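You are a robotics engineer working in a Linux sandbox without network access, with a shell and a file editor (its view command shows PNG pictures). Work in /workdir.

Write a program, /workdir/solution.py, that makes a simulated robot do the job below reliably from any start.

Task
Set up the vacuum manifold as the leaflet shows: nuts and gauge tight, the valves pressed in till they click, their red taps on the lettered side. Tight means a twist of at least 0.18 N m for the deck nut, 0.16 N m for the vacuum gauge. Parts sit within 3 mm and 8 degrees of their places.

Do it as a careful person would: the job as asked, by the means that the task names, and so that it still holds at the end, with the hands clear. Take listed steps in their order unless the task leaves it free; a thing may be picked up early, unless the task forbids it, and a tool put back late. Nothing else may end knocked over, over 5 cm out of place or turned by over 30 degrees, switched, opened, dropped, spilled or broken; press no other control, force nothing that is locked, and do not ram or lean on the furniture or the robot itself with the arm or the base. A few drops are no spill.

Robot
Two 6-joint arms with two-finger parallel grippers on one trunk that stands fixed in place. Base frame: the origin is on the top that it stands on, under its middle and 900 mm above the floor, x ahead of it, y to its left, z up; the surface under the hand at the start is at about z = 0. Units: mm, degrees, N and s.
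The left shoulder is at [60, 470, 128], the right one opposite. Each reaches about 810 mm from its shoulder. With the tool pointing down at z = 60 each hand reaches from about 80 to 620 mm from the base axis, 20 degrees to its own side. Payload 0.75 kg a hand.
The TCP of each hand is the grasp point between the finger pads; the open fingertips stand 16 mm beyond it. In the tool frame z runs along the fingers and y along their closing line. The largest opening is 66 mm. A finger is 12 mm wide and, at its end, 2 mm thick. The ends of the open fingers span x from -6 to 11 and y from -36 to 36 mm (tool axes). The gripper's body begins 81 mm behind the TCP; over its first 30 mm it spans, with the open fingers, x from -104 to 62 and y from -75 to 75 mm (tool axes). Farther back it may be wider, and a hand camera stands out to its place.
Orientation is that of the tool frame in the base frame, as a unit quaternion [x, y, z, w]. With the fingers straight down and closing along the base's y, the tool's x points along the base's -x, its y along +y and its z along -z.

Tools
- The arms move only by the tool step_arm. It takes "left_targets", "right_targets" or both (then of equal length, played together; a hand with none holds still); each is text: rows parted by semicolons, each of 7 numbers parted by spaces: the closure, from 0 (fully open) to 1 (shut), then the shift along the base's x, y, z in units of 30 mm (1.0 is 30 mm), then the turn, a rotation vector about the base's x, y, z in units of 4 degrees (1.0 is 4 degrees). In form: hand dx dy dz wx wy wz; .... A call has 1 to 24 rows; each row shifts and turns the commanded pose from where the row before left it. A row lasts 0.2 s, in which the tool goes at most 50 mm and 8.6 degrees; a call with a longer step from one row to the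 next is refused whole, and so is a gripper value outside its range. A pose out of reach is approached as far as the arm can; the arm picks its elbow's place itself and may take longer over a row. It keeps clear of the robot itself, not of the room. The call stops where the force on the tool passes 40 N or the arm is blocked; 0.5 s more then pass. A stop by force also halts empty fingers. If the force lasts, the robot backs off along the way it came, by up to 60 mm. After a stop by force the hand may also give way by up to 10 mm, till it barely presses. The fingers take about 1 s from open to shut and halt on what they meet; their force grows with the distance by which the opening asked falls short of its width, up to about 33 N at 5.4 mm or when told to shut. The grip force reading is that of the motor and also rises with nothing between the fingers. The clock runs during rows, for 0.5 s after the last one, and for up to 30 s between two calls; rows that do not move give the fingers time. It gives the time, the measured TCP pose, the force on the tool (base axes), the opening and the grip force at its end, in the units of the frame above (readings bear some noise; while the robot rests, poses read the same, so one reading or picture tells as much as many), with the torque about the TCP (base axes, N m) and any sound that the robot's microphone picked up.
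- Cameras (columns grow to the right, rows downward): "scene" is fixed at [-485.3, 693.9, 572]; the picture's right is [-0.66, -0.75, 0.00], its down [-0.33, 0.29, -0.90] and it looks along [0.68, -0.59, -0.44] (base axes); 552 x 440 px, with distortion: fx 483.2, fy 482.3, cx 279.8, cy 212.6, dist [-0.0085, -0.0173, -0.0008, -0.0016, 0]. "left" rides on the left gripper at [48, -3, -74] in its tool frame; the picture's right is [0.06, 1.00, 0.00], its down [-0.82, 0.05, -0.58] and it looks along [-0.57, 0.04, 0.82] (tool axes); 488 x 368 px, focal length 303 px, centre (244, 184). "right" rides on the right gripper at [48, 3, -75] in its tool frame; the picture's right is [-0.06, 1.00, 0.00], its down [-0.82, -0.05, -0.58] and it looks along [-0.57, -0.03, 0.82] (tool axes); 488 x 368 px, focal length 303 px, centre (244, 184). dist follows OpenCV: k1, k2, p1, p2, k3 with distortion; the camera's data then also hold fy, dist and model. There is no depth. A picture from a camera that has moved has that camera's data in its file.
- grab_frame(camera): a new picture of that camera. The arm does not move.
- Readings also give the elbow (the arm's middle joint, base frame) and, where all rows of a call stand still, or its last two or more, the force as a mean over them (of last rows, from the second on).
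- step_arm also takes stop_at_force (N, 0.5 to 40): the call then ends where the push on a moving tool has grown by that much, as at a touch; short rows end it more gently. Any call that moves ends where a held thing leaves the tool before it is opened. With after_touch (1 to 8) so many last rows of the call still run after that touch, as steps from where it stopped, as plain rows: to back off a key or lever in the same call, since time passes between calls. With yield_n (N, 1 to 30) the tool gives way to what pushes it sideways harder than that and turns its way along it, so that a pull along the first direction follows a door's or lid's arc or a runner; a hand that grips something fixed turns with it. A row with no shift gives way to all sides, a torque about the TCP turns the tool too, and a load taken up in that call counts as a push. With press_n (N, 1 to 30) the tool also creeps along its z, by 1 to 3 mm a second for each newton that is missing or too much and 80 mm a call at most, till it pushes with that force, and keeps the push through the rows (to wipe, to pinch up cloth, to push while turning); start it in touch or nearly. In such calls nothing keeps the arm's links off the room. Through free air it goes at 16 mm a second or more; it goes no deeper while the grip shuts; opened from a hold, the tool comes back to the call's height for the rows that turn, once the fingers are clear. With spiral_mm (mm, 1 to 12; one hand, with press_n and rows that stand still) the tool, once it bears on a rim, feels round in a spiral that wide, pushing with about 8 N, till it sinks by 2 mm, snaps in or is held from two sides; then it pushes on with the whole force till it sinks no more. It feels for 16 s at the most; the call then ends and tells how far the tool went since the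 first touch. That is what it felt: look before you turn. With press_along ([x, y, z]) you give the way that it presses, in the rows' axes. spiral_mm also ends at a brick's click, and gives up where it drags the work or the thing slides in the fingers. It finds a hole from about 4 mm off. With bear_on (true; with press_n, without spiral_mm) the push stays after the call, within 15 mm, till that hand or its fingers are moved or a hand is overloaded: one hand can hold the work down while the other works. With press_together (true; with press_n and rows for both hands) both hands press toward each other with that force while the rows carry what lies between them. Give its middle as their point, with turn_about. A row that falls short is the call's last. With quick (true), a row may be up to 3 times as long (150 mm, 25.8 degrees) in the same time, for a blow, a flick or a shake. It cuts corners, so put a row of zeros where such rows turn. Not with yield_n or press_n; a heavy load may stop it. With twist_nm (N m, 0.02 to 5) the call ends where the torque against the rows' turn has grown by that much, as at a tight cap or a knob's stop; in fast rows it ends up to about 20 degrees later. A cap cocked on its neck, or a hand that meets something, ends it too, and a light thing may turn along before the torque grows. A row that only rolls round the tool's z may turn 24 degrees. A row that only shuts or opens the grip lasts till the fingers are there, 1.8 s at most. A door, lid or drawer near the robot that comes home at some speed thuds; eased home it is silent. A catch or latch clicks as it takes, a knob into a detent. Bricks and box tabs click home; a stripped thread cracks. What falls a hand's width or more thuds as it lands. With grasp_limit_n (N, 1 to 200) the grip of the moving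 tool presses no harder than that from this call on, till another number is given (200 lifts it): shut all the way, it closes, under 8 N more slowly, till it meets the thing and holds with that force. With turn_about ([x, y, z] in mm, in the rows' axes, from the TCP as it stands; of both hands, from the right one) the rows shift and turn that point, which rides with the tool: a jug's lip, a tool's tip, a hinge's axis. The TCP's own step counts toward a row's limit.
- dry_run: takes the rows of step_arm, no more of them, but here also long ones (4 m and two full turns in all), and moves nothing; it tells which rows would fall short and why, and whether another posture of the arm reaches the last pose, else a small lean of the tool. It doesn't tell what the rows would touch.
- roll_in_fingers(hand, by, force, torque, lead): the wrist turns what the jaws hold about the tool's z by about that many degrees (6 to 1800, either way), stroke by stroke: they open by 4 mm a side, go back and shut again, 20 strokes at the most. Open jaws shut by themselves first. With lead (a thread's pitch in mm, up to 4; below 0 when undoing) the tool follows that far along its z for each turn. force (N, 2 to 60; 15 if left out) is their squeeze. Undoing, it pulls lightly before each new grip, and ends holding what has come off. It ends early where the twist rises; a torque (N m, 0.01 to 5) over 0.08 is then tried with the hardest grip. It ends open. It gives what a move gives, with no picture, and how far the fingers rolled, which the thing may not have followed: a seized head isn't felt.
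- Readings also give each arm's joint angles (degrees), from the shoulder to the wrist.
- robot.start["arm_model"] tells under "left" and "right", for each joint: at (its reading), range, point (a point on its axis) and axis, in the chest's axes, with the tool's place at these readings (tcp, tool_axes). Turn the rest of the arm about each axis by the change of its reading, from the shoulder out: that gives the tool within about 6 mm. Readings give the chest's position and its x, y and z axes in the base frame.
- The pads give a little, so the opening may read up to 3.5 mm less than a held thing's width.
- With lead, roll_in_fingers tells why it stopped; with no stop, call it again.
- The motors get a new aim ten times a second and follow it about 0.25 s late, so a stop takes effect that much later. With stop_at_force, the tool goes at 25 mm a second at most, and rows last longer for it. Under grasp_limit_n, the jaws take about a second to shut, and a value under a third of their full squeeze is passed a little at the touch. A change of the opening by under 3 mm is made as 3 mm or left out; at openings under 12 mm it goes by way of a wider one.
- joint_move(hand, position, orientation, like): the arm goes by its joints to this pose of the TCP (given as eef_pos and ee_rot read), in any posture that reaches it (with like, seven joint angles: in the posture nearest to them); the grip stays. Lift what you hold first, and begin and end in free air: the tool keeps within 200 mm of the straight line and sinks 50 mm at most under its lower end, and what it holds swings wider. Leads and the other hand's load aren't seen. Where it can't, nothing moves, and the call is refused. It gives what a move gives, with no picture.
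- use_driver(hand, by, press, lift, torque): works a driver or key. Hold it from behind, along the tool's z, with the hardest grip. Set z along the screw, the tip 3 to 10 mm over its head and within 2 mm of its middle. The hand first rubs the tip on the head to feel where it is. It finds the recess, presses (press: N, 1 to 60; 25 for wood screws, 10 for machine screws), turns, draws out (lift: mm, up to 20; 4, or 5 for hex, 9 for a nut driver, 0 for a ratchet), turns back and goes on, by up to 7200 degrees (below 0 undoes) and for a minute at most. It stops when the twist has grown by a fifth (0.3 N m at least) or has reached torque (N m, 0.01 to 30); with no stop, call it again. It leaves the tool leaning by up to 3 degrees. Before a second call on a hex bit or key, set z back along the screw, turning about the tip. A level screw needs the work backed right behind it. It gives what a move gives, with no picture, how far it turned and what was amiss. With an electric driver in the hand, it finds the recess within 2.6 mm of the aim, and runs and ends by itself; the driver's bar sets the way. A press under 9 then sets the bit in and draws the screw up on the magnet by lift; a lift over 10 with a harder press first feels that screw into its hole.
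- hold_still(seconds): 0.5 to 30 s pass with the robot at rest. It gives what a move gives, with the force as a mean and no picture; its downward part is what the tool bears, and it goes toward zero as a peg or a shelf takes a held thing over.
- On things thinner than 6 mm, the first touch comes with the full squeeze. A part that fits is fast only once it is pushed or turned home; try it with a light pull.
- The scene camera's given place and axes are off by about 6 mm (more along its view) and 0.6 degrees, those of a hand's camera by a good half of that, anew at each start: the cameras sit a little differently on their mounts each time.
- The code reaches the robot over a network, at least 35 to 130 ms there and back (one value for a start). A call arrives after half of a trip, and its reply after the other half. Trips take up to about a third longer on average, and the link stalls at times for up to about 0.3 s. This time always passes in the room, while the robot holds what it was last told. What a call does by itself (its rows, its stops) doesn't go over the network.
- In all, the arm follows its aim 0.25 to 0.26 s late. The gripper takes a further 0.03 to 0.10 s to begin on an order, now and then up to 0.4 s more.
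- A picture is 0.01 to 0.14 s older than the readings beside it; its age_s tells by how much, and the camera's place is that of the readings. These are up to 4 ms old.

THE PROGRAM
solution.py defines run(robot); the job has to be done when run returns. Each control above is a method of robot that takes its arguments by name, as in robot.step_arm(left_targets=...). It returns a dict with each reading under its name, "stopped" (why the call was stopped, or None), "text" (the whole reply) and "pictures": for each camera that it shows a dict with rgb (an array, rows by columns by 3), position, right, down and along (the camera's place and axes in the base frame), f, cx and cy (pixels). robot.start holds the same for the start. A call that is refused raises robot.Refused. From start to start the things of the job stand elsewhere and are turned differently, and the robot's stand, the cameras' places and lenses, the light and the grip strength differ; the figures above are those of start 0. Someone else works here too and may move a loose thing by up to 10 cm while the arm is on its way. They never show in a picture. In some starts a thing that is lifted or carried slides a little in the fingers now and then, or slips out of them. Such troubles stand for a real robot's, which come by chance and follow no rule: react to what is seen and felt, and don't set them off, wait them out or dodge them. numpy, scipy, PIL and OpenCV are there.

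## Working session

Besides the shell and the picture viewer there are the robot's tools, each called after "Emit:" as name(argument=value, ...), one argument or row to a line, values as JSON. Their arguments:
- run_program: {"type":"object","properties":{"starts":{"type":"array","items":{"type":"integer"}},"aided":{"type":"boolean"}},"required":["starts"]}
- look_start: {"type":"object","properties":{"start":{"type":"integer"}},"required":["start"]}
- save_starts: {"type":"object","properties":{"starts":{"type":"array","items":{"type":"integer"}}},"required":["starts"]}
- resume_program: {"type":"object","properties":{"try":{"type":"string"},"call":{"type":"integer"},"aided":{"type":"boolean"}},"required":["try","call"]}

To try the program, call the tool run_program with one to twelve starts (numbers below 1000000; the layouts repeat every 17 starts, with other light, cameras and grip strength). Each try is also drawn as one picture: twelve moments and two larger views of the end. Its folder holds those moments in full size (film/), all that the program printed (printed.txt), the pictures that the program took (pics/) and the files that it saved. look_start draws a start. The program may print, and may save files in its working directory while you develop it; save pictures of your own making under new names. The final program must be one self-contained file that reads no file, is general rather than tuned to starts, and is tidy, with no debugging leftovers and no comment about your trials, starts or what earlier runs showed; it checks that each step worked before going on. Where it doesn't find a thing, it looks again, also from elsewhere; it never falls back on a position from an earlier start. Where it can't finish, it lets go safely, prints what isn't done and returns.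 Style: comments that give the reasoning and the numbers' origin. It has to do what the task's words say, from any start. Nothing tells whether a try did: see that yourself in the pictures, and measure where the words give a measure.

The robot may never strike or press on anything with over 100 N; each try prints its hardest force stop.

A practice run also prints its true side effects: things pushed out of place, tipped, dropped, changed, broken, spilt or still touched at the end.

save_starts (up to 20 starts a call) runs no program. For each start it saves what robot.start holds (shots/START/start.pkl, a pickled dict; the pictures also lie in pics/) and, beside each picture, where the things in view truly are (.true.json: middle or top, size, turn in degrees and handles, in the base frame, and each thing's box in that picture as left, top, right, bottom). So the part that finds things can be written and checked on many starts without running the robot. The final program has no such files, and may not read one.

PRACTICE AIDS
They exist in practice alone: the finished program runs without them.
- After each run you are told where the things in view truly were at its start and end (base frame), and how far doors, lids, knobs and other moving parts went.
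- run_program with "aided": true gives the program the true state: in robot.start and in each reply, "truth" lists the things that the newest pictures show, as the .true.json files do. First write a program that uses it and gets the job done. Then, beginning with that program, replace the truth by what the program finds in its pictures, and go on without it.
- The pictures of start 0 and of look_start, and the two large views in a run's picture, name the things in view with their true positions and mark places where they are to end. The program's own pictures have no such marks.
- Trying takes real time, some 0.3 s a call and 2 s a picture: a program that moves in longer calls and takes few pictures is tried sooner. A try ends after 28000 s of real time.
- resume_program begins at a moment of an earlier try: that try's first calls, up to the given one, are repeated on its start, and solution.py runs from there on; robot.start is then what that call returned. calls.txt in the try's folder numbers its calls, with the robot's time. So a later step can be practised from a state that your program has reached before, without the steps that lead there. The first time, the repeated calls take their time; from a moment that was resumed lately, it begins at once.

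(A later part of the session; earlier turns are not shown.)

View /workdir/dev/m.png

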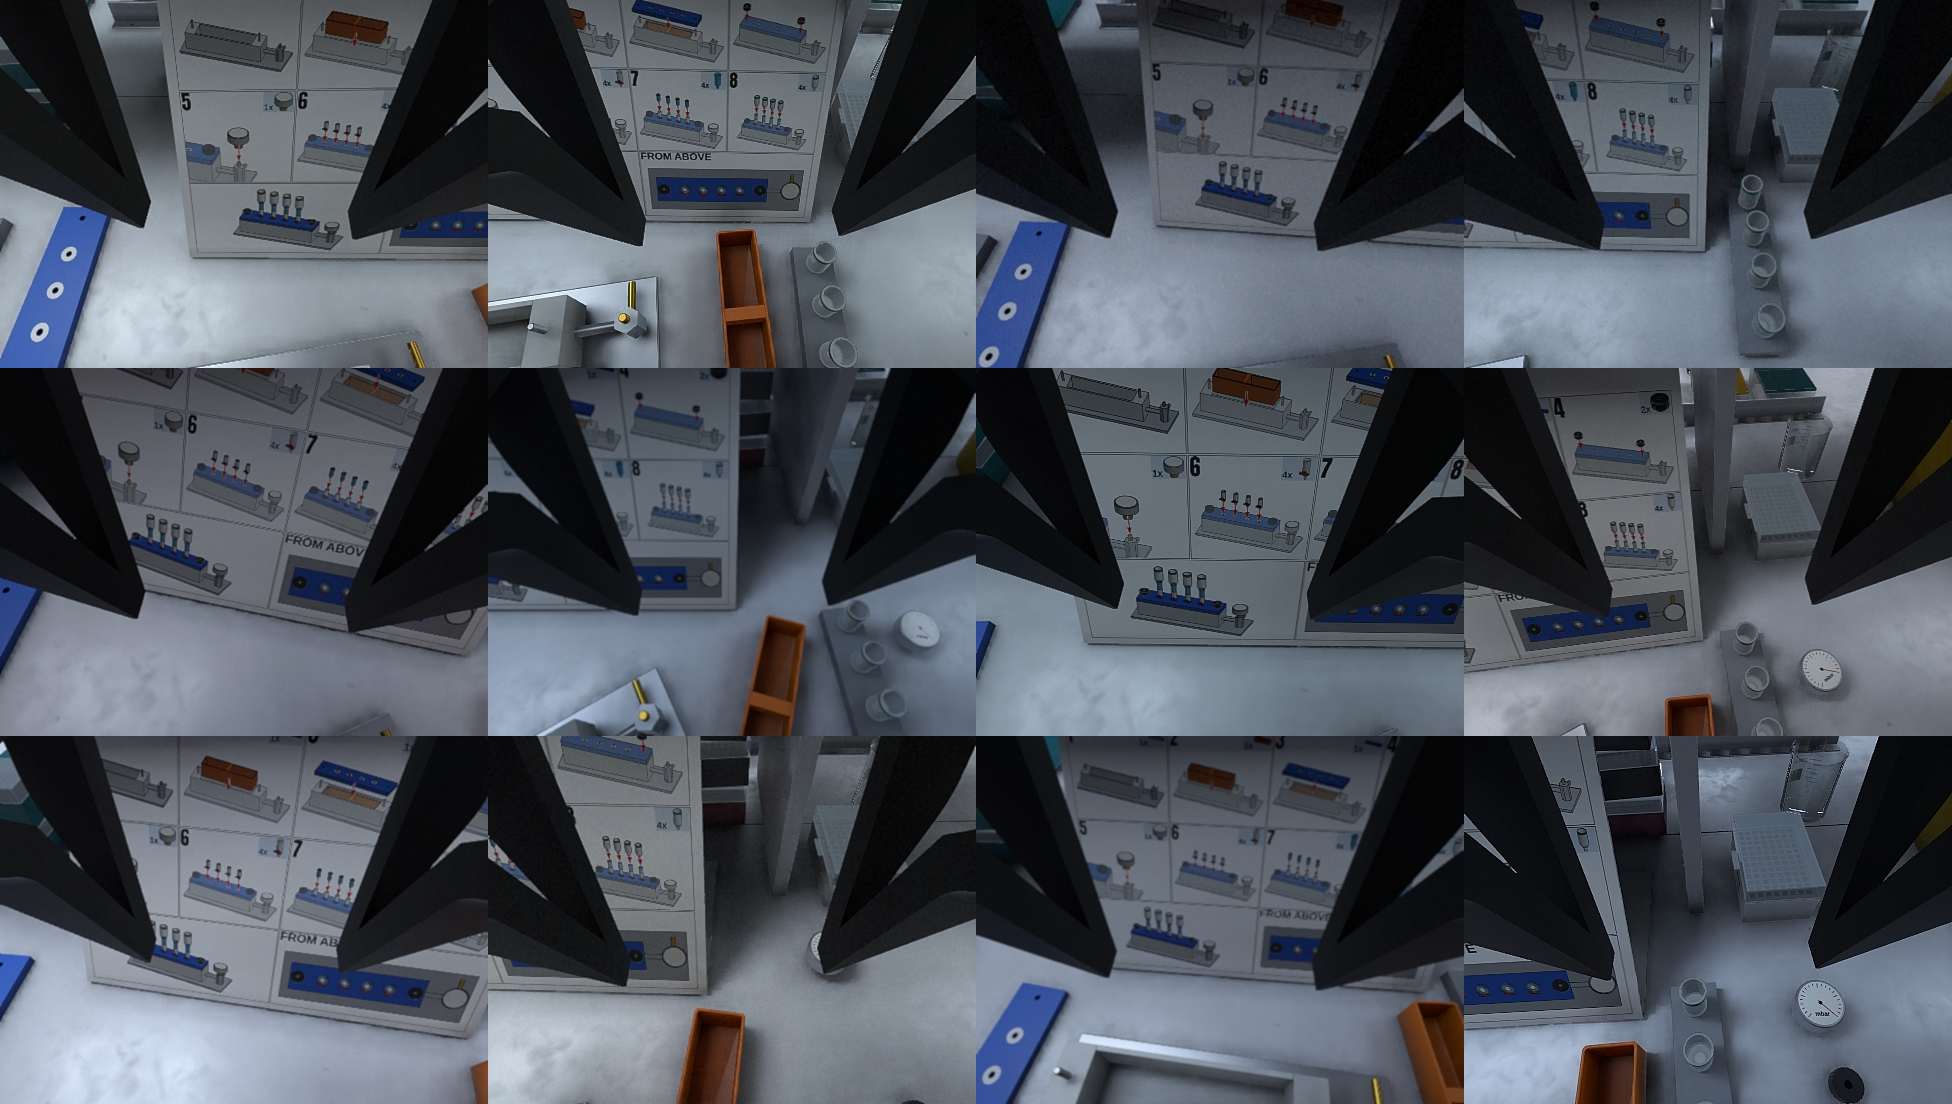

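View /workdir/dev/m1.png

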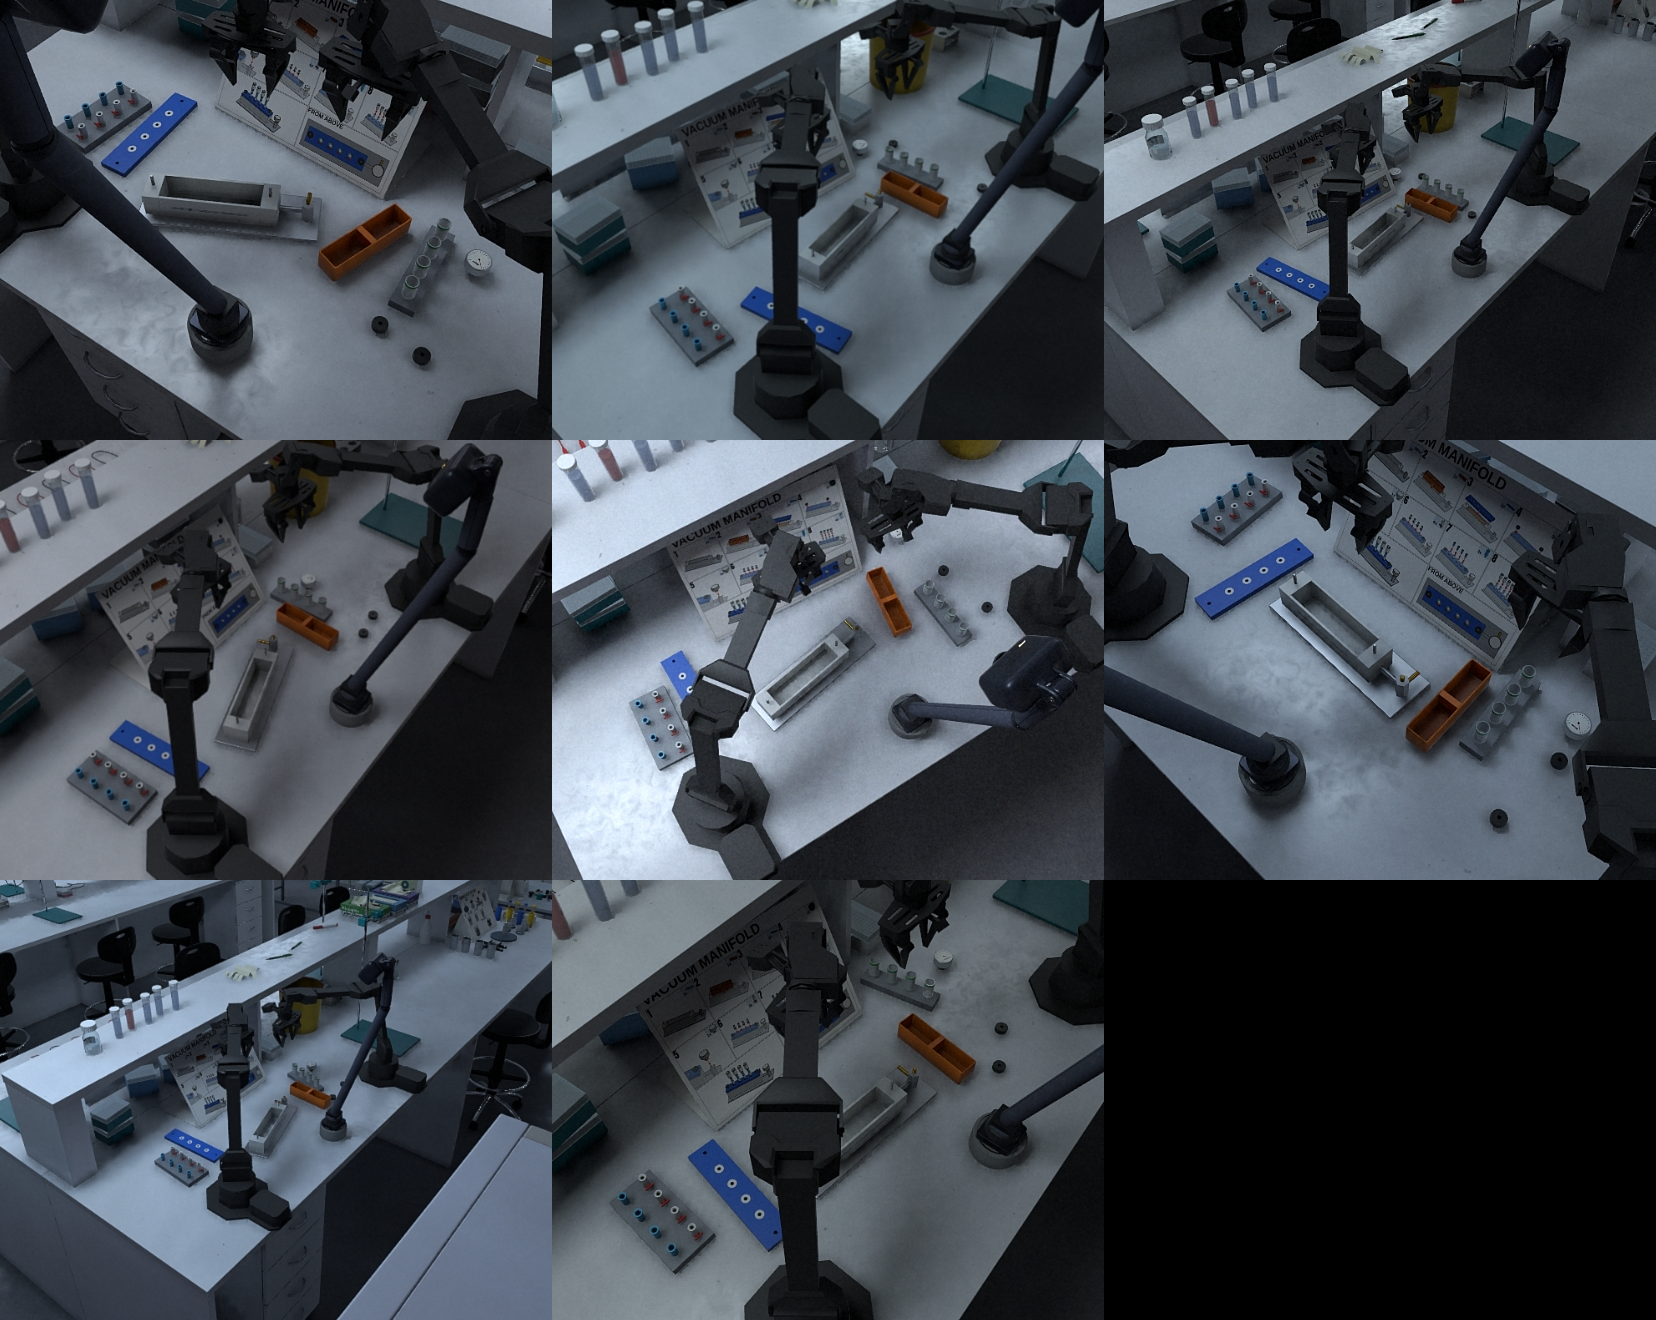

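```bash
cd /workdir; cat > solution.py <<'E'
import numpy as np, time, pickle, os, sys
from scipy.spatial.transform import Rotation as Rot
import cv2
DOWN = Rot.from_quat([0,1,0,0])
def run(robot):
    print(os.getcwd(), os.listdir('.'), [a for a in dir(robot) if not a.startswith('_')])
    st={'r':robot.start}
    log=[]
    def go(hand,pos,rot,grip=0,n=None):
        r=st['r']
        p=np.array(r[hand+'_eef_pos']); q=Rot.from_quat(r[hand+'_ee_rot'])
        d=np.array(pos)-p; w=np.degrees((rot*q.inv()).as_rotvec())
        n=n or int(max(1,np.ceil(np.linalg.norm(d)/25),np.ceil(np.linalg.norm(w)/6)))
        row='%.3f %.4f %.4f %.4f %.4f %.4f %.4f'%(grip,*(d/30/n),*(w/4/n))
        t=time.time()
        r=robot.step_arm(**{hand+'_targets':';'.join([row]*n)})
        st['r']=r
        print(hand,pos,'->',r[hand+'_eef_pos'],np.round(np.degrees((rot*Rot.from_quat(r[hand+'_ee_rot']).inv()).as_rotvec()),1),r[hand+'_wrist_force'],r['time'],r['stopped'],list(r['pictures']),round(time.time()-t,2))
        return r
    def shot(cam):
        t=time.time()
        r=robot.grab_frame(camera=cam)
        log.append(r)
        print('shot',cam,list(r['pictures']),round(time.time()-t,2))
        return r
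    def R(yaw=0,pitch=0): return Rot.from_euler('z',yaw,degrees=True)*Rot.from_euler('y',pitch,degrees=True)*DOWN
    r=go('right',[300,-200,230],R())
    print(r['text'])
    r=go('left',[330,140,200],R(0,-25)); 
    r=shot('left'); print(r['text']); print(r.keys())
    go('left',[330,140,200],R(0,-25)); 
    go('left',[330,140,200],R(0,-25)); 
    go('left',[350,60,200],R(0,-25)); shot('left')
    go('left',[380,30,140],R(0,-15)); shot('left')
    go('left',[380,170,140],R(0,-15)); shot('left')
    go('left',[360,100,110],R(0,0)); shot('left')
    go('left',[300,200,200],R(0,0))
    go('right',[370,-30,110],R(0,0)); shot('right')
    go('right',[370,-30,180],R(0,-15)); shot('right')
    go('right',[250,-200,180],R(0,0)); shot('right')
    go('right',[160,-200,150],R(0,0)); shot('right')
    go('left',[190,160,180],R(0,0)); shot('left')
    go('left',[170,160,120],R(0,0)); shot('left')
    shot('scene')
    pickle.dump(log,open('log.pkl','wb'))
E
```

```text
(no output)
```

Emit:
run_program(
  starts=[0],
  aided=true,
)

```text
start 0: the program ran to its end; ended at 25 s after 27 calls; force stops 0; side effects: none; picture: runs/003_start0/film.png
truly, at the start (base frame, mm): manifold base middle [272.0, 159.0, 42.0], turned -104.0 degrees; waste trough middle [259.0, -90.0, 22.0], turned 28.0 degrees; manifold deck middle [290.0, 379.0, 6.0], turned -1.0 degrees; spin column middle [211.0, 528.0, 26.0], turned -97.0 degrees; column funnel middle [152.0, -205.0, 34.0], turned -92.0 degrees; spin column middle [255.0, 522.0, 26.0], turned -97.0 degrees; column funnel middle [197.0, -206.0, 34.0], turned -92.0 degrees; spin column middle [300.0, 517.0, 26.0], turned -97.0 degrees; column funnel middle [242.0, -207.0, 34.0], turned -92.0 degrees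; spin column middle [345.0, 512.0, 26.0], turned -97.0 degrees; column funnel middle [287.0, -209.0, 34.0], turned -92.0 degrees; deck nut middle [96.0, -242.0, 8.0], turned -82.0 degrees; deck nut middle [226.0, -322.0, 8.0], turned -101.0 degrees; vacuum gauge middle [342.0, -308.0, 18.0], turned -58.0 degrees; luer valve middle [202.0, 483.0, 29.0], turned -97.0 degrees; luer valve middle [247.0, 478.0, 29.0], turned -97.0 degrees
truly, at the end (base frame, mm): manifold base middle [272.0, 159.0, 42.0], turned -104.0 degrees; waste trough middle [259.0, -90.0, 22.0], turned 28.0 degrees; manifold deck middle [290.0, 379.0, 6.0], turned -1.0 degrees; spin column middle [211.0, 528.0, 26.0], turned -97.0 degrees; column funnel middle [152.0, -205.0, 34.0], turned -92.0 degrees; spin column middle [255.0, 522.0, 26.0], turned -97.0 degrees; column funnel middle [197.0, -206.0, 34.0], turned -92.0 degrees; spin column middle [300.0, 517.0, 26.0], turned -97.0 degrees; column funnel middle [242.0, -207.0, 34.0], turned -92.0 degrees; spin column middle [345.0, 512.0, 26.0], turned -97.0 degrees; column funnel middle [287.0, -209.0, 34.0], turned -92.0 degrees; deck nut middle [96.0, -242.0, 8.0], turned -82.0 degrees; deck nut middle [226.0, -322.0, 8.0], turned -101.0 degrees; vacuum gauge middle [342.0, -308.0, 18.0], turned -58.0 degrees; luer valve middle [202.0, 483.0, 29.0], turned -97.0 degrees; luer valve middle [247.0, 478.0, 29.0], turned -97.0 degrees
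6
left_eef_pos: [325.6, 140.5, 226.9]
left_ee_rot: [0.001, 1.0, 0.005, -0.003]
left_wrist_force: [-3.1, 3.7, -2.9]
left_wrist_torque: [-0.17, -0.07, 0.01]
left_gripper_width: 66.0
left_gripper_force: 0.1
left_joint angles: [51.2, 13.1, 0.0, 73.1, 0.0, 94.5, 51.0]
left_elbow: [138.9, 372.1, 407.0]
right_eef_pos: [299.8, -195.8, 227.0]
right_ee_rot: [0.001, 1.0, -0.003, -0.004]
right_wrist_force: [5.7, 7.9, 3.7]
right_wrist_torque: [-0.11, 0.21, 0.03]
right_gripper_width: 66.0
right_gripper_force: 0.1
right_joint angles: [48.7, 1.3, 0.0, 88.6, 0.2, 90.7, 48.8]
right_elbow: [104.1, -420.0, 426.9]
right joints allow a turn about the tool's z of: [120.0, -220.0]
chest position: [-0.0, -0.0, 127.9]
chest axes: [[1.0, 0.0, 0.0], [0.0, 1.0, 0.0], [0.0, 0.0, 1.0]]
left [330, 140, 200] -> [330.6, 138.0, 192.5] [-0.9 -0.9  0.2] [6.8, -9.1, 2.2] 3.3 None [] 1.27
shot left ['left'] 0.61
taken
dict_keys(['stopped', 'text', 'taken', 'truth', 'pictures'])
left [330, 140, 200] -> [330.2, 140.5, 199.5] [-0.   0.2  0.1] [5.0, -8.4, 1.3] 4.3 None [] 0.64
left [330, 140, 200] -> [330.1, 140.7, 199.9] [0.1 0.2 0.1] [3.6, -4.4, -0.3] 5.1 None [] 0.61
left [350, 60, 200] -> [348.9, 65.6, 207.9] [ 1.   0.9 -0.2] [-4.1, 11.0, -5.0] 6.5 None [] 1.27
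shot left ['left'] 0.53
left [380, 30, 140] -> [377.9, 25.9, 140.7] [-0.  -0.1  0.2] [-8.7, 12.0, -3.3] 8.1 None [] 1.06
shot left ['left'] 0.54
left [380, 170, 140] -> [382.5, 166.9, 132.1] [-1.1 -1.1 -0.1] [6.5, -8.1, 1.2] 10.0 None [] 1.36
shot left ['left'] 0.52
left [360, 100, 110] -> [360.4, 108.7, 120.1] [ 1.1  1.4 -0.8] [-7.1, 8.4, -2.9] 11.4 None [] 1.04
shot left ['left'] 0.5
left [300, 200, 200] -> [299.7, 190.7, 193.5] [-0.3 -0.8  0.5] [5.9, -7.7, 1.8] 13.3 None [] 1.24
right [370, -30, 110] -> [368.7, -34.9, 113.6] [-0.6  0.5 -0.2] [-8.5, -12.7, -4.0] 15.7 None [] 1.76
shot right ['right'] 0.98
right [370, -30, 180] -> [370.9, -27.0, 161.7] [ 1.9 -1.1 -0.1] [0.1, -1.7, -5.5] 17.2 None [] 1.0
shot right ['right'] 0.57
right [250, -200, 180] -> [253.2, -198.5, 197.2] [-1.5  1.3  0.5] [3.4, 7.9, 2.0] 19.7 None [] 1.78
shot right ['right'] 0.6
right [160, -200, 150] -> [160.1, -202.8, 152.1] [ 0.3  0.  -0.1] [3.3, 8.2, 1.9] 21.5 None [] 1.19
shot right ['right'] 0.97
left [190, 160, 180] -> [193.2, 160.4, 180.9] [-0.6  0.1 -0.2] [3.6, -9.2, 3.1] 23.2 None [] 1.2
shot left ['left'] 0.54
left [170, 160, 120] -> [167.3, 161.4, 127.6] [0.7 0.7 0.2] [2.4, -4.6, 2.7] 24.6 None [] 0.81
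shot left ['left'] 0.55
shot scene ['scene'] 0.81
```

```bash
cd /workdir; ls runs/003_start0 runs/003_start0/*/; head -20 runs/003_start0/printed.txt; cat runs/003_start0/calls.txt | head; cat > dev/mont.py <<'E'
import sys,glob,cv2,numpy as np
# usage: mont.py out cols scale files...
out,cols,sc=sys.argv[1],int(sys.argv[2]),float(sys.argv[3])
ims=[]
for f in sys.argv[4:]:
    im=cv2.imread(f)
    if 'scene' not in f and ('left' in f or 'right' in f): im=im[::-1,::-1].copy()
    g=min(2.5,130/max(1,im.mean())) 
    im=np.clip(im*max(1,g),0,255).astype(np.uint8)
    im=cv2.resize(im,(int(488*sc),int(368*sc)),interpolation=cv2.INTER_CUBIC)
    cv2.putText(im,f.split('/')[-1],(4,14),0,0.5,(0,255,255),1)
    ims.append(im)
while len(ims)%cols: ims.append(np.zeros_like(ims[0]))
cv2.imwrite(out,np.vstack([np.hstack(ims[i:i+cols]) for i in range(0,len(ims),cols)]))
E
python3 dev/mont.py dev/m.png 2 2 $(ls runs/003_start0/pics/*_left.png runs/003_start0/pics/*_right.png | sort | grep -v 000_ | head -4); python3 dev/mont.py dev/m1.png 2 2 $(ls runs/003_start0/pics/*_left.png runs/003_start0/pics/*_right.png | sort | grep -v 000_ | tail -n +5|head -6)
```

```text
runs/003_start0:
calls.txt
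film
film.png
log.pkl
pics
printed.txt
solution.py

runs/003_start0/film/:
00_0s.png
01_5s.png
02_5s.png
03_10s.png
04_10s.png
05_16s.png
06_16s.png
07_21s.png
08_21s.png
09_25s.png
10_25s.png
11_25s.png

runs/003_start0/pics/:
000_left.json
000_left.png
000_right.json
000_right.png
000_scene.json
000_scene.png
003_left.json
003_left.png
008_left.json
008_left.png
010_left.json
010_left.png
012_left.json
012_left.png
015_left.json
015_left.png
019_right.json
019_right.png
021_right.json
021_right.png
023_right.json
023_right.png
026_right.json
026_right.png
028_left.json
028_left.png
030_left.json
030_left.png
031_scene.json
031_scene.png
/workdir/runs/003_start0 ['.link', 'solution.py', 'printed.txt', 'pics'] ['Refused', 'start']
right [300, -200, 230] -> [299.8, -195.8, 227.0] [ 0.3 -0.5  0.1] [5.7, 7.9, 3.7] 1.6 None [] 1.2
time: 1.6
left_eef_pos: [325.6, 140.5, 226.9]
left_ee_rot: [0.001, 1.0, 0.005, -0.003]
left_wrist_force: [-3.1, 3.7, -2.9]
left_wrist_torque: [-0.17, -0.07, 0.01]
left_gripper_width: 66.0
left_gripper_force: 0.1
left_joint angles: [51.2, 13.1, 0.0, 73.1, 0.0, 94.5, 51.0]
left_elbow: [138.9, 372.1, 407.0]
right_eef_pos: [299.8, -195.8, 227.0]
right_ee_rot: [0.001, 1.0, -0.003, -0.004]
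right_wrist_force: [5.7, 7.9, 3.7]
right_wrist_torque: [-0.11, 0.21, 0.03]
right_gripper_width: 66.0
right_gripper_force: 0.1
right_joint angles: [48.7, 1.3, 0.0, 88.6, 0.2, 90.7, 48.8]
right_elbow: [104.1, -420.0, 426.9]
right joints allow a turn about the tool's z of: [120.0, -220.0]
1 1.6 s step_arm
2 3.3 s step_arm
3 3.4 s grab_frame
4 4.3 s step_arm
5 5.1 s step_arm
6 6.5 s step_arm
7 6.6 s grab_frame
8 8.1 s step_arm
9 8.2 s grab_frame
10 10.0 s step_arm
```

View /workdir/dev/m.png

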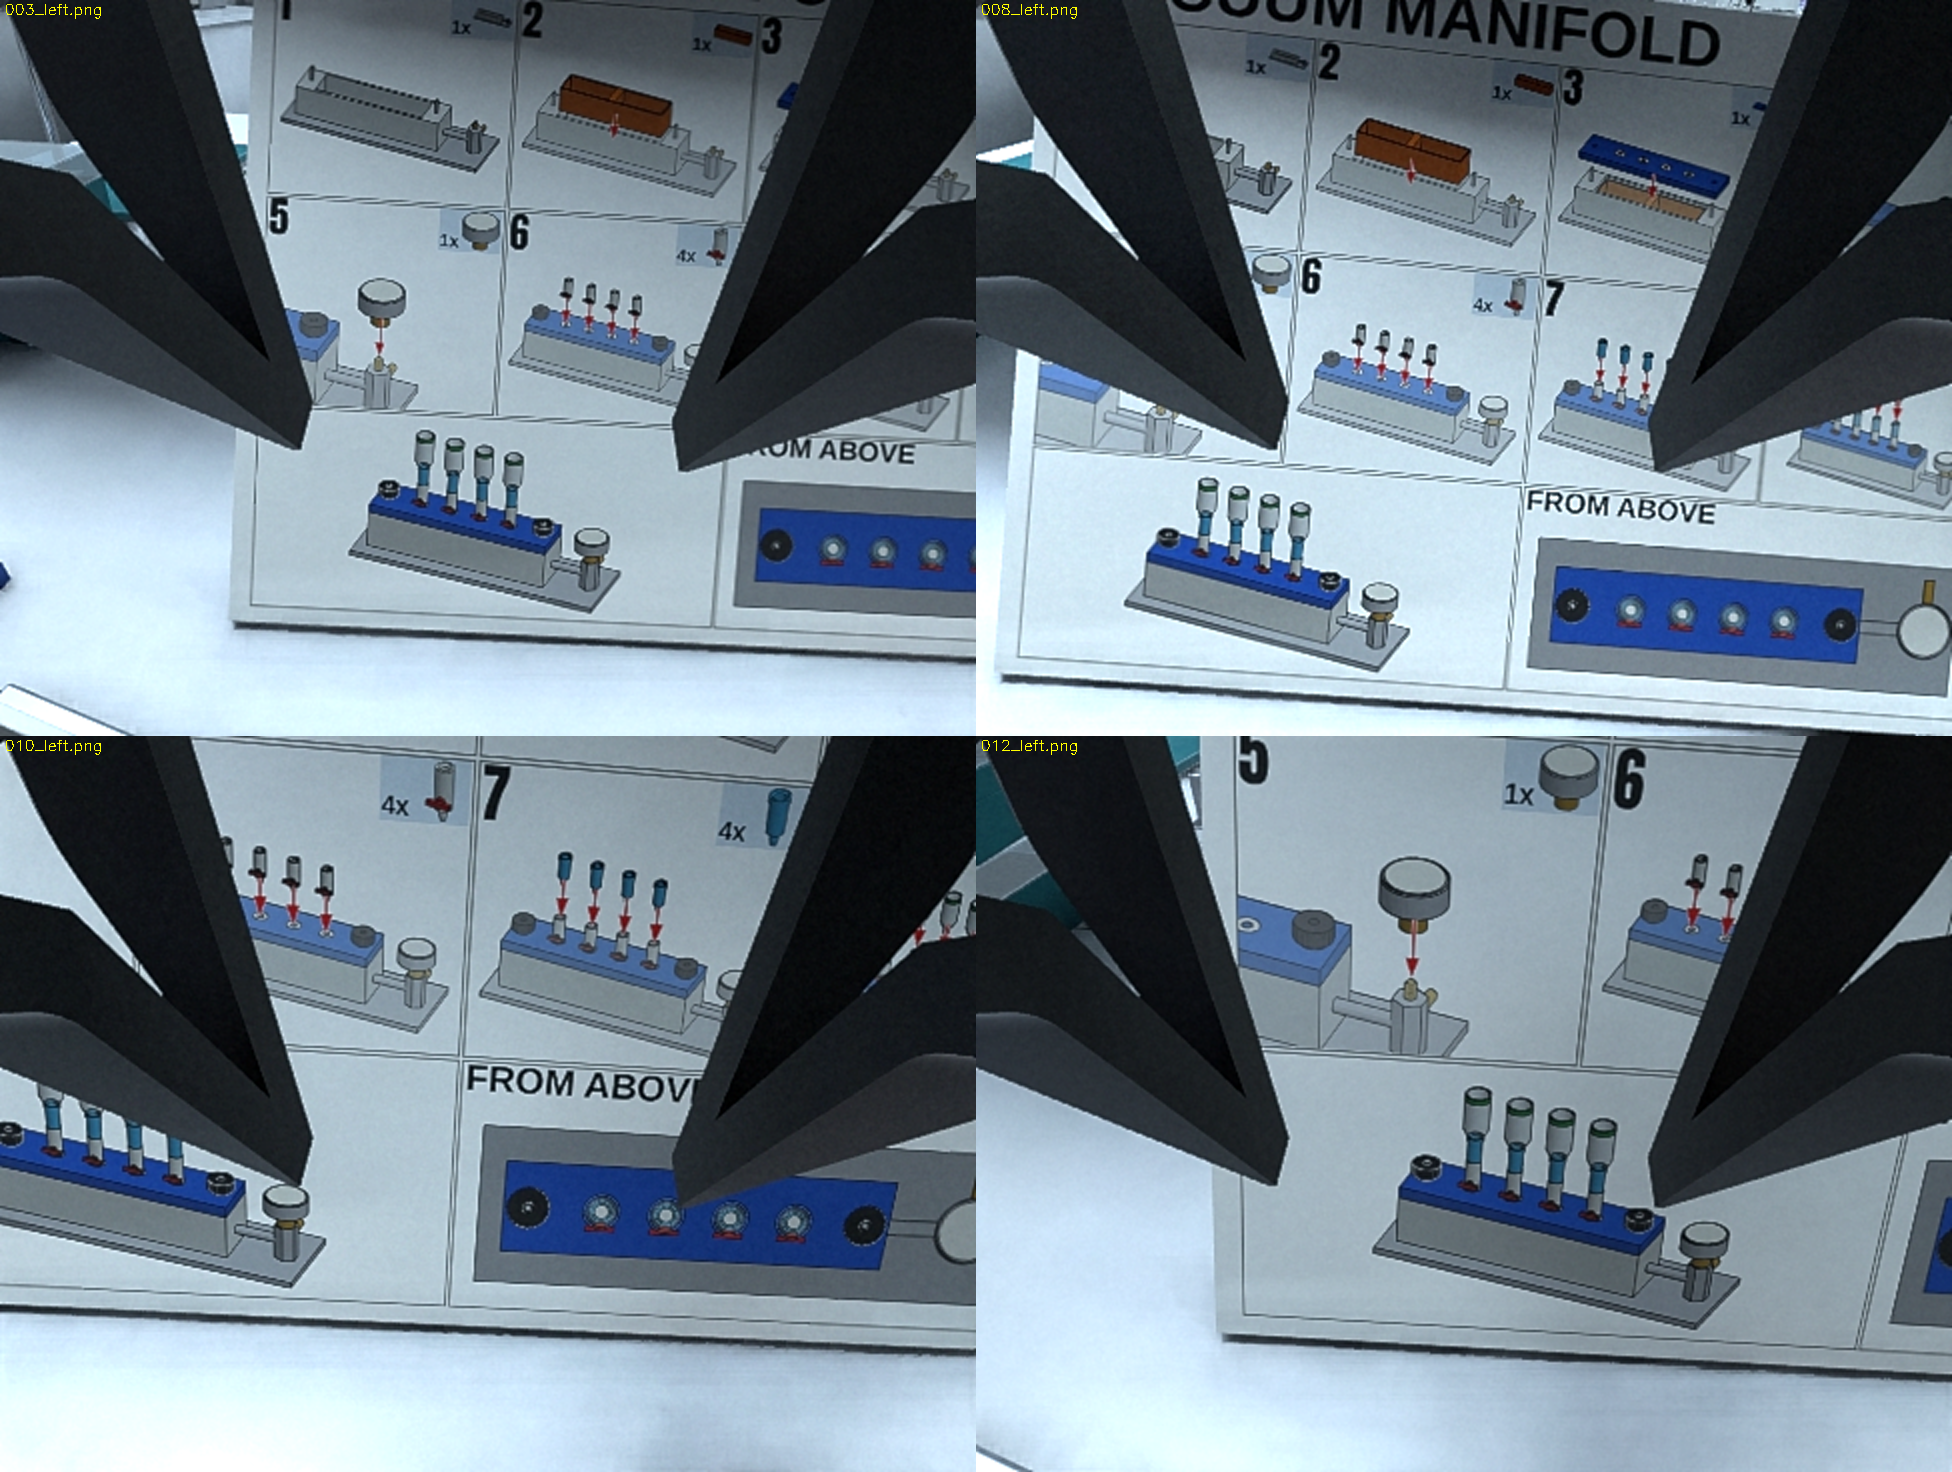

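View /workdir/dev/m1.png

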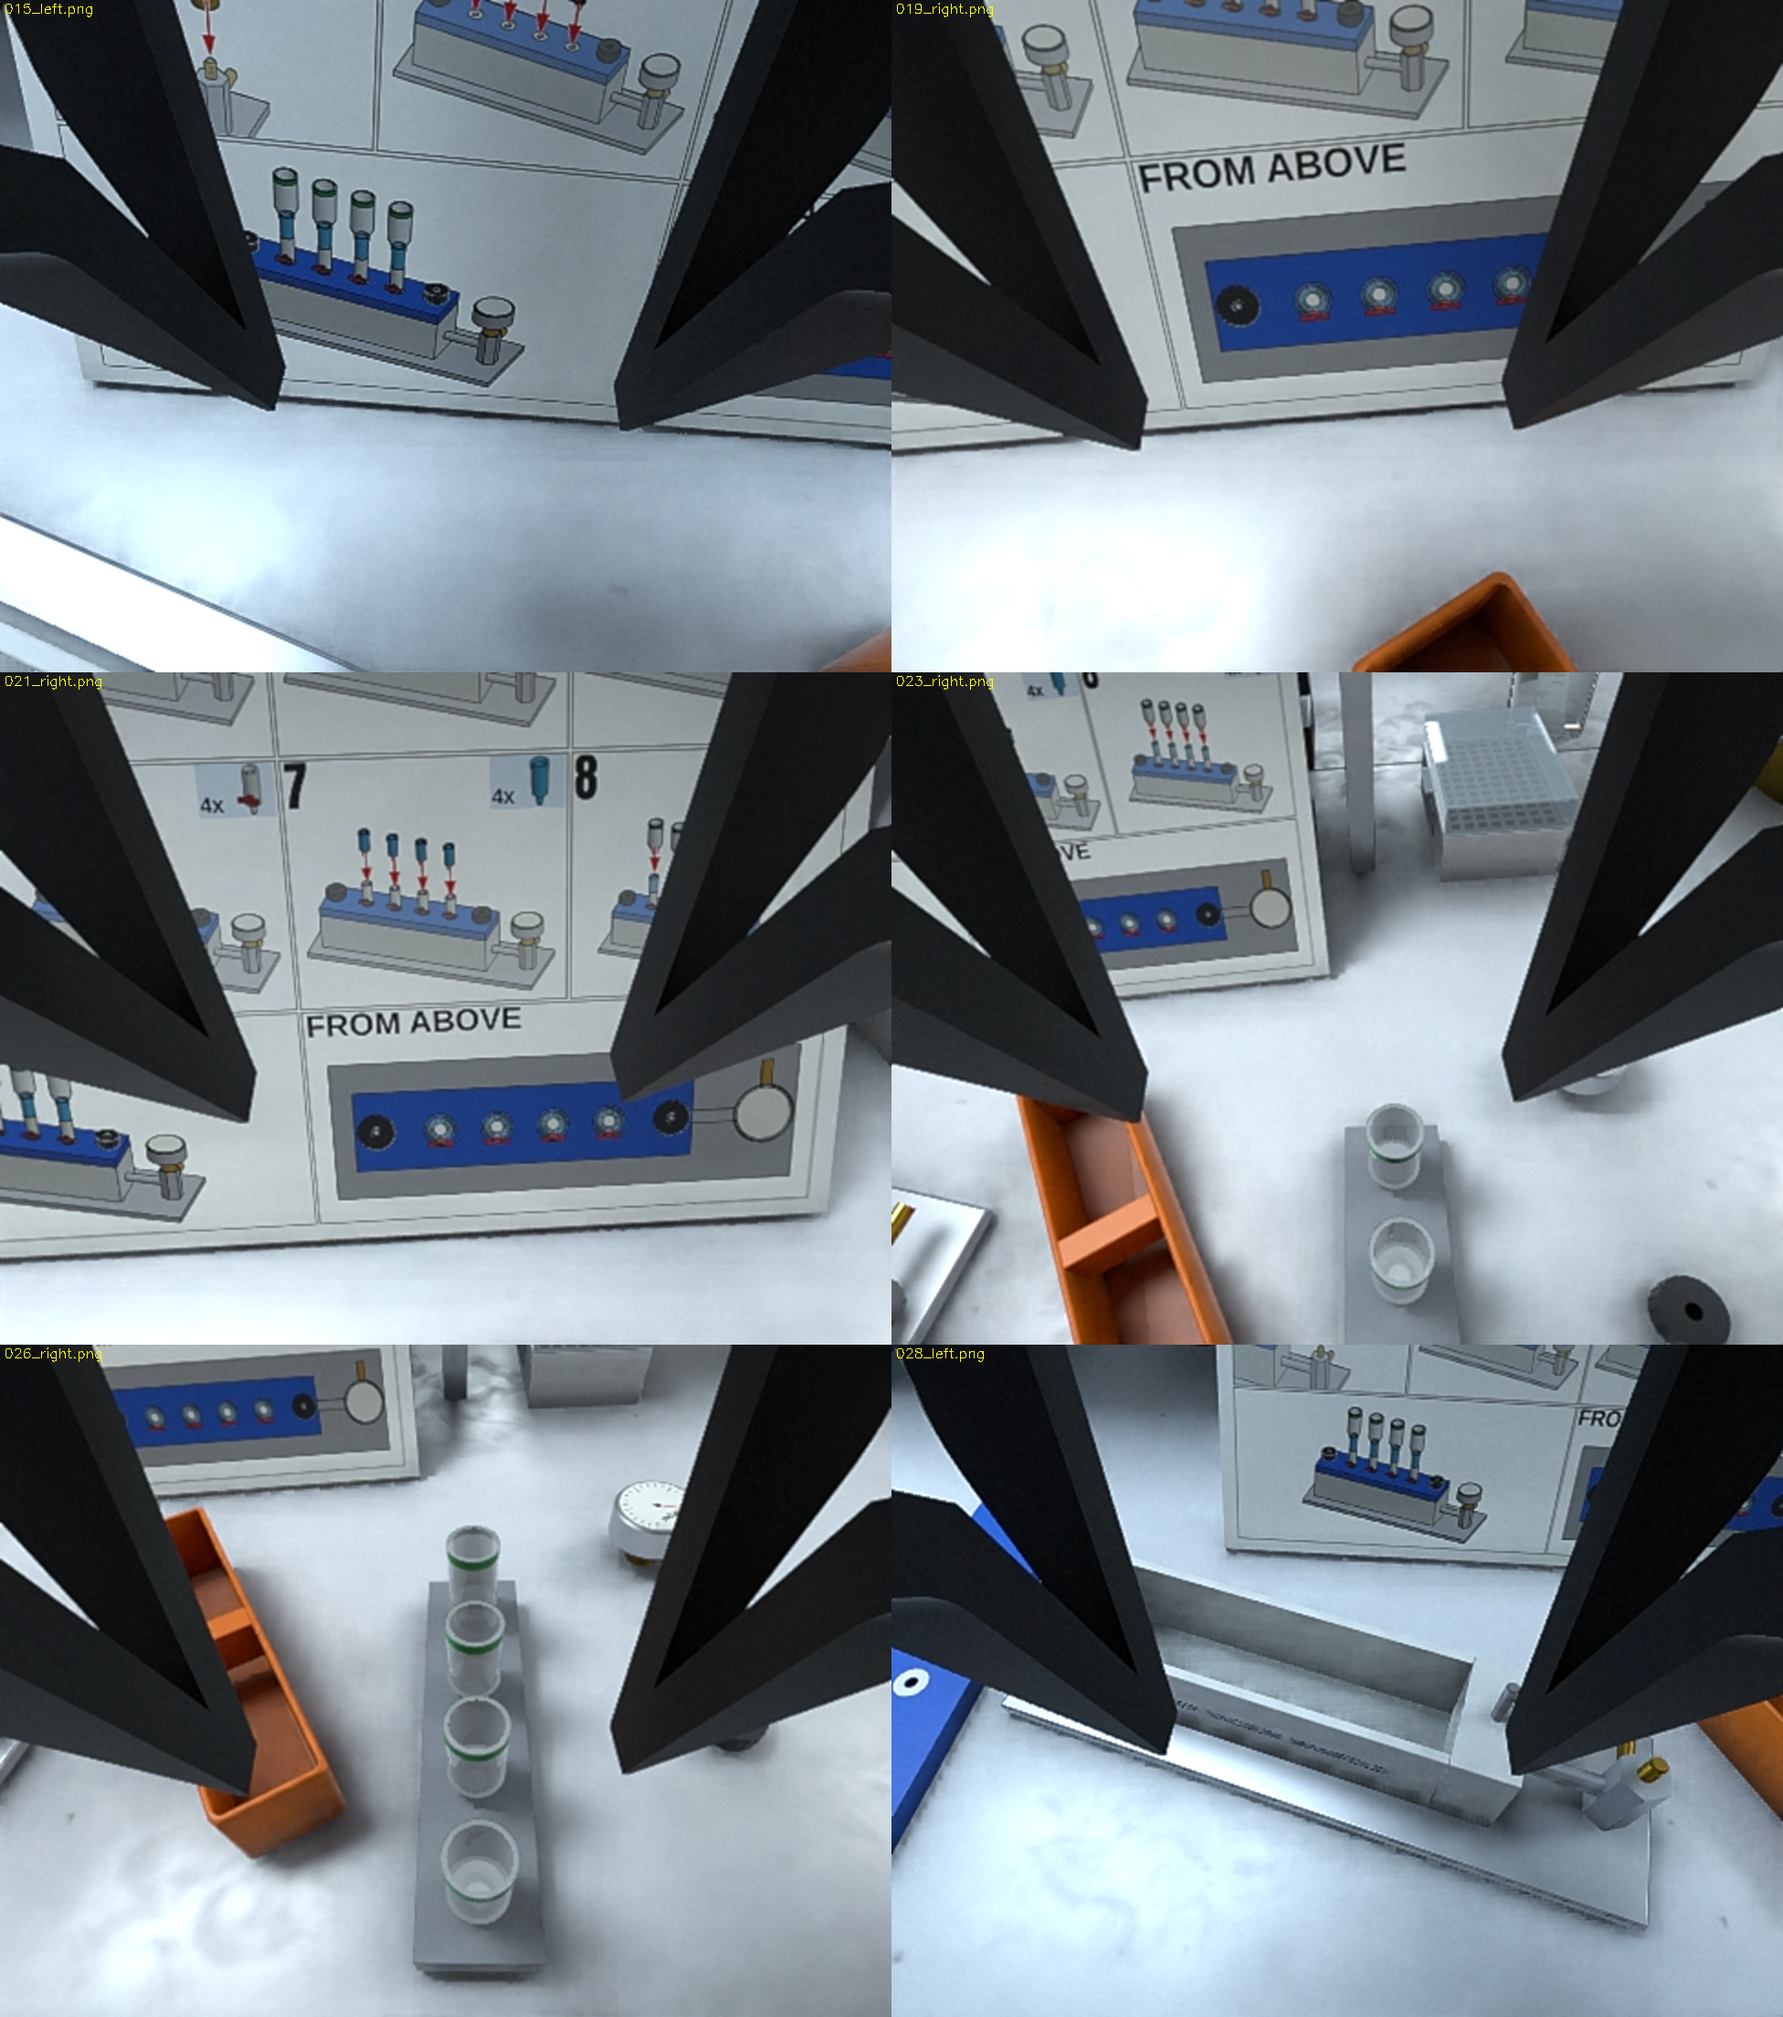

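View /workdir/runs/003_start0/film.png

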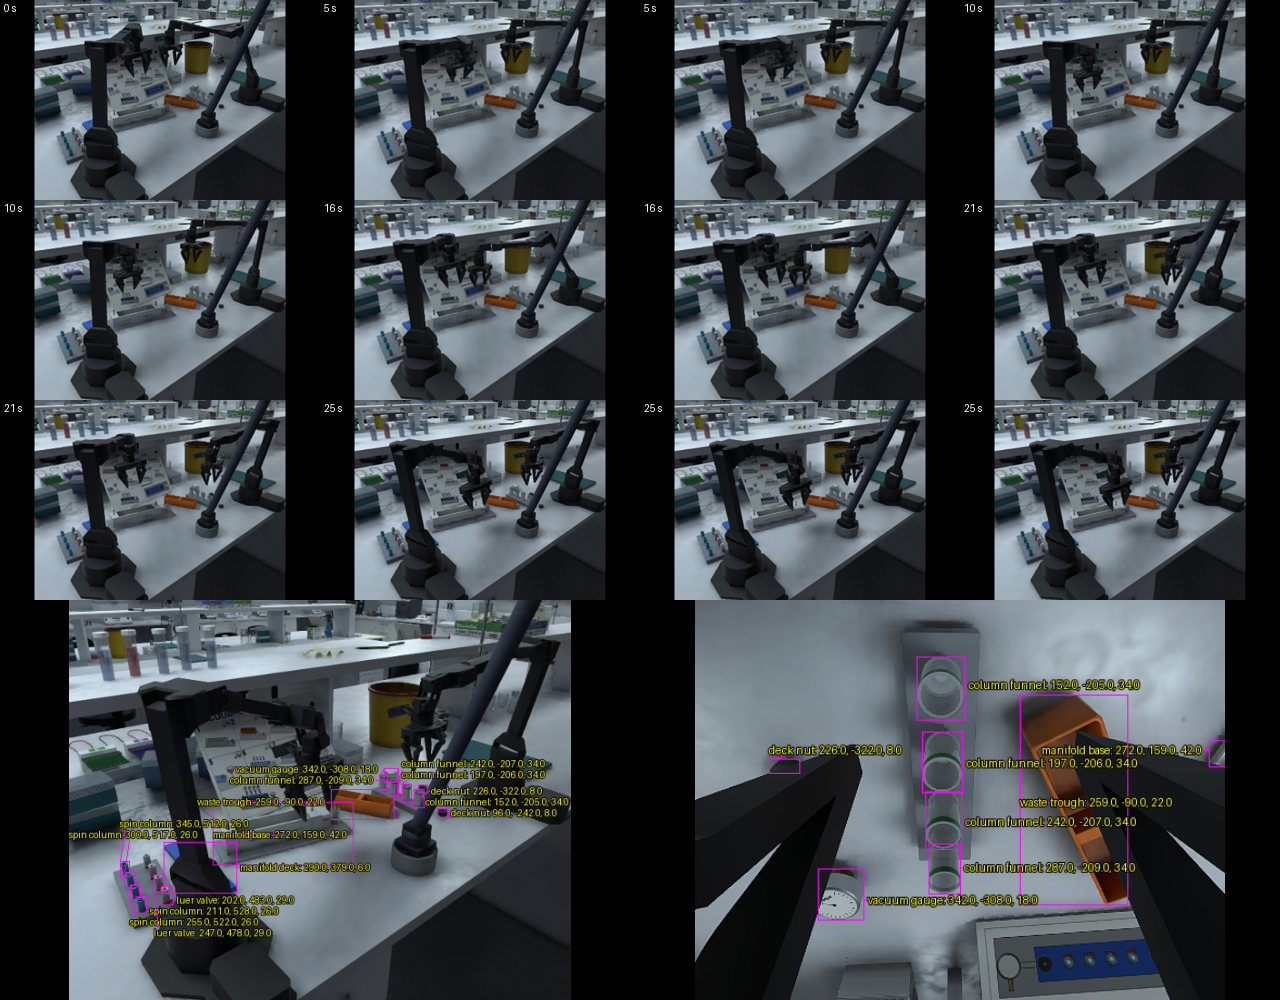

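```bash
cd /workdir; cat > dev/lib0.py <<'E'
import numpy as np, time, pickle, os, sys
from scipy.spatial.transform import Rotation as Rot
import cv2
DOWN = Rot.from_quat([0,1,0,0])
def R(yaw=0,pitch=0,roll=0): return Rot.from_euler('z',yaw,degrees=True)*Rot.from_euler('y',pitch,degrees=True)*Rot.from_euler('x',roll,degrees=True)*DOWN
class Rig:
    def __init__(s,robot):
        s.robot=robot; s.r=robot.start; s.log=[('start',None,None,robot.start)]
        s.cmd={h:(np.array(s.r[h+'_eef_pos']),Rot.from_quat(s.r[h+'_ee_rot'])) for h in('left','right')}
        s.grip={'left':0,'right':0}
    def go(s,hand,pos=None,rot=None,grip=None,n=None,pad=0,quiet=False,**kw):
        p,q=s.cmd[hand]
        pos=p if pos is None else np.array(pos,float); rot=q if rot is None else rot
        if grip is not None: s.grip[hand]=grip
        d=pos-p; w=np.degrees((rot*q.inv()).as_rotvec())
        n=n or int(max(1,np.ceil(np.linalg.norm(d)/25),np.ceil(np.linalg.norm(w)/7)))
        row='%.3f %.5f %.5f %.5f %.5f %.5f %.5f'%(s.grip[hand],*(d/30/n),*(w/4/n))
        rows=[row]*n+['%.3f 0 0 0 0 0 0'%s.grip[hand]]*pad
        for i in range(0,len(rows),24):
            r=s.robot.step_arm(**{hand+'_targets':';'.join(rows[i:i+24])},**kw)
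        s.r=r; s.cmd[hand]=(pos,rot)
        s.log.append(('go',hand,(pos,rot.as_quat()),r))
        if not quiet: print(hand,np.round(pos,1),'->',r[hand+'_eef_pos'],np.round(np.degrees((rot*Rot.from_quat(r[hand+'_ee_rot']).inv()).as_rotvec()),1),r[hand+'_wrist_force'],r[hand+'_gripper_width'],r['time'],r['stopped'])
        return r
    def shot(s,cam):
        r=s.robot.grab_frame(camera=cam)
        s.log.append(('shot',cam,s.r,r))
        return r
    def save(s): pickle.dump(s.log,open('log.pkl','wb'))
E
cat > solution.py <<'E'
import sys; sys.path.insert(0,'/workdir/dev')
from lib0 import *
def run(robot):
    g=Rig(robot)
    def look(h,pt,yaw,pitch,dist):
        rot=R(yaw,pitch)
        # put pt on a ray 15 deg towards the free half of the picture
        ray=np.array([-np.sin(np.radians(22)),0,np.cos(np.radians(22))])
        pos=np.array(pt)-rot.apply(np.array([48,0,-74])+ray*dist)
        g.go(h,pos,rot,pad=1); return g.shot(h)
    g.go('right',[280,-250,220],R())
    look('left',[272,159,50],0,15,330)
    look('left',[272,159,50],-14,0,250)
    look('left',[290,250,60],-14,0,160)
    look('left',[250,40,60],-14,0,160)
    look('left',[250,40,50],-14,-35,170)
    look('left',[265,130,50],-14,-35,170)
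    look('left',[290,250,50],-14,-35,170)
    g.go('left',[280,250,170],R())
    look('left',[272,159,60],-90,0,260)
    look('left',[290,379,12],0,0,250)
    look('left',[290,379,12],-90,0,250)
    look('left',[290,379,12],-90,0,170)
    look('left',[275,495,30],0,0,220)
    look('left',[250,495,30],0,0,150)
    look('left',[300,495,30],-90,0,170)
    look('left',[300,495,30],90,0,170)
    look('left',[300,480,30],90,-35,170)
    g.go('left',[280,450,200],R())
    look('right',[259,-90,30],28,0,230)
    look('right',[259,-90,30],118,0,200)
    look('right',[220,-206,40],90,0,200)
    look('right',[220,-206,40],90,-30,170)
    look('right',[342,-308,25],0,0,150)
    look('right',[342,-308,25],0,-35,150)
    look('right',[226,-322,10],60,0,130)
    look('right',[226,-322,10],60,-30,140)
    g.go('right',[280,-250,200],R())
    for gr in (0.33,0.6,0.82,1):
        g.go('right',grip=gr); g.shot('right')
    g.shot('scene')
    g.save()
E
```

```text
(no output)
```

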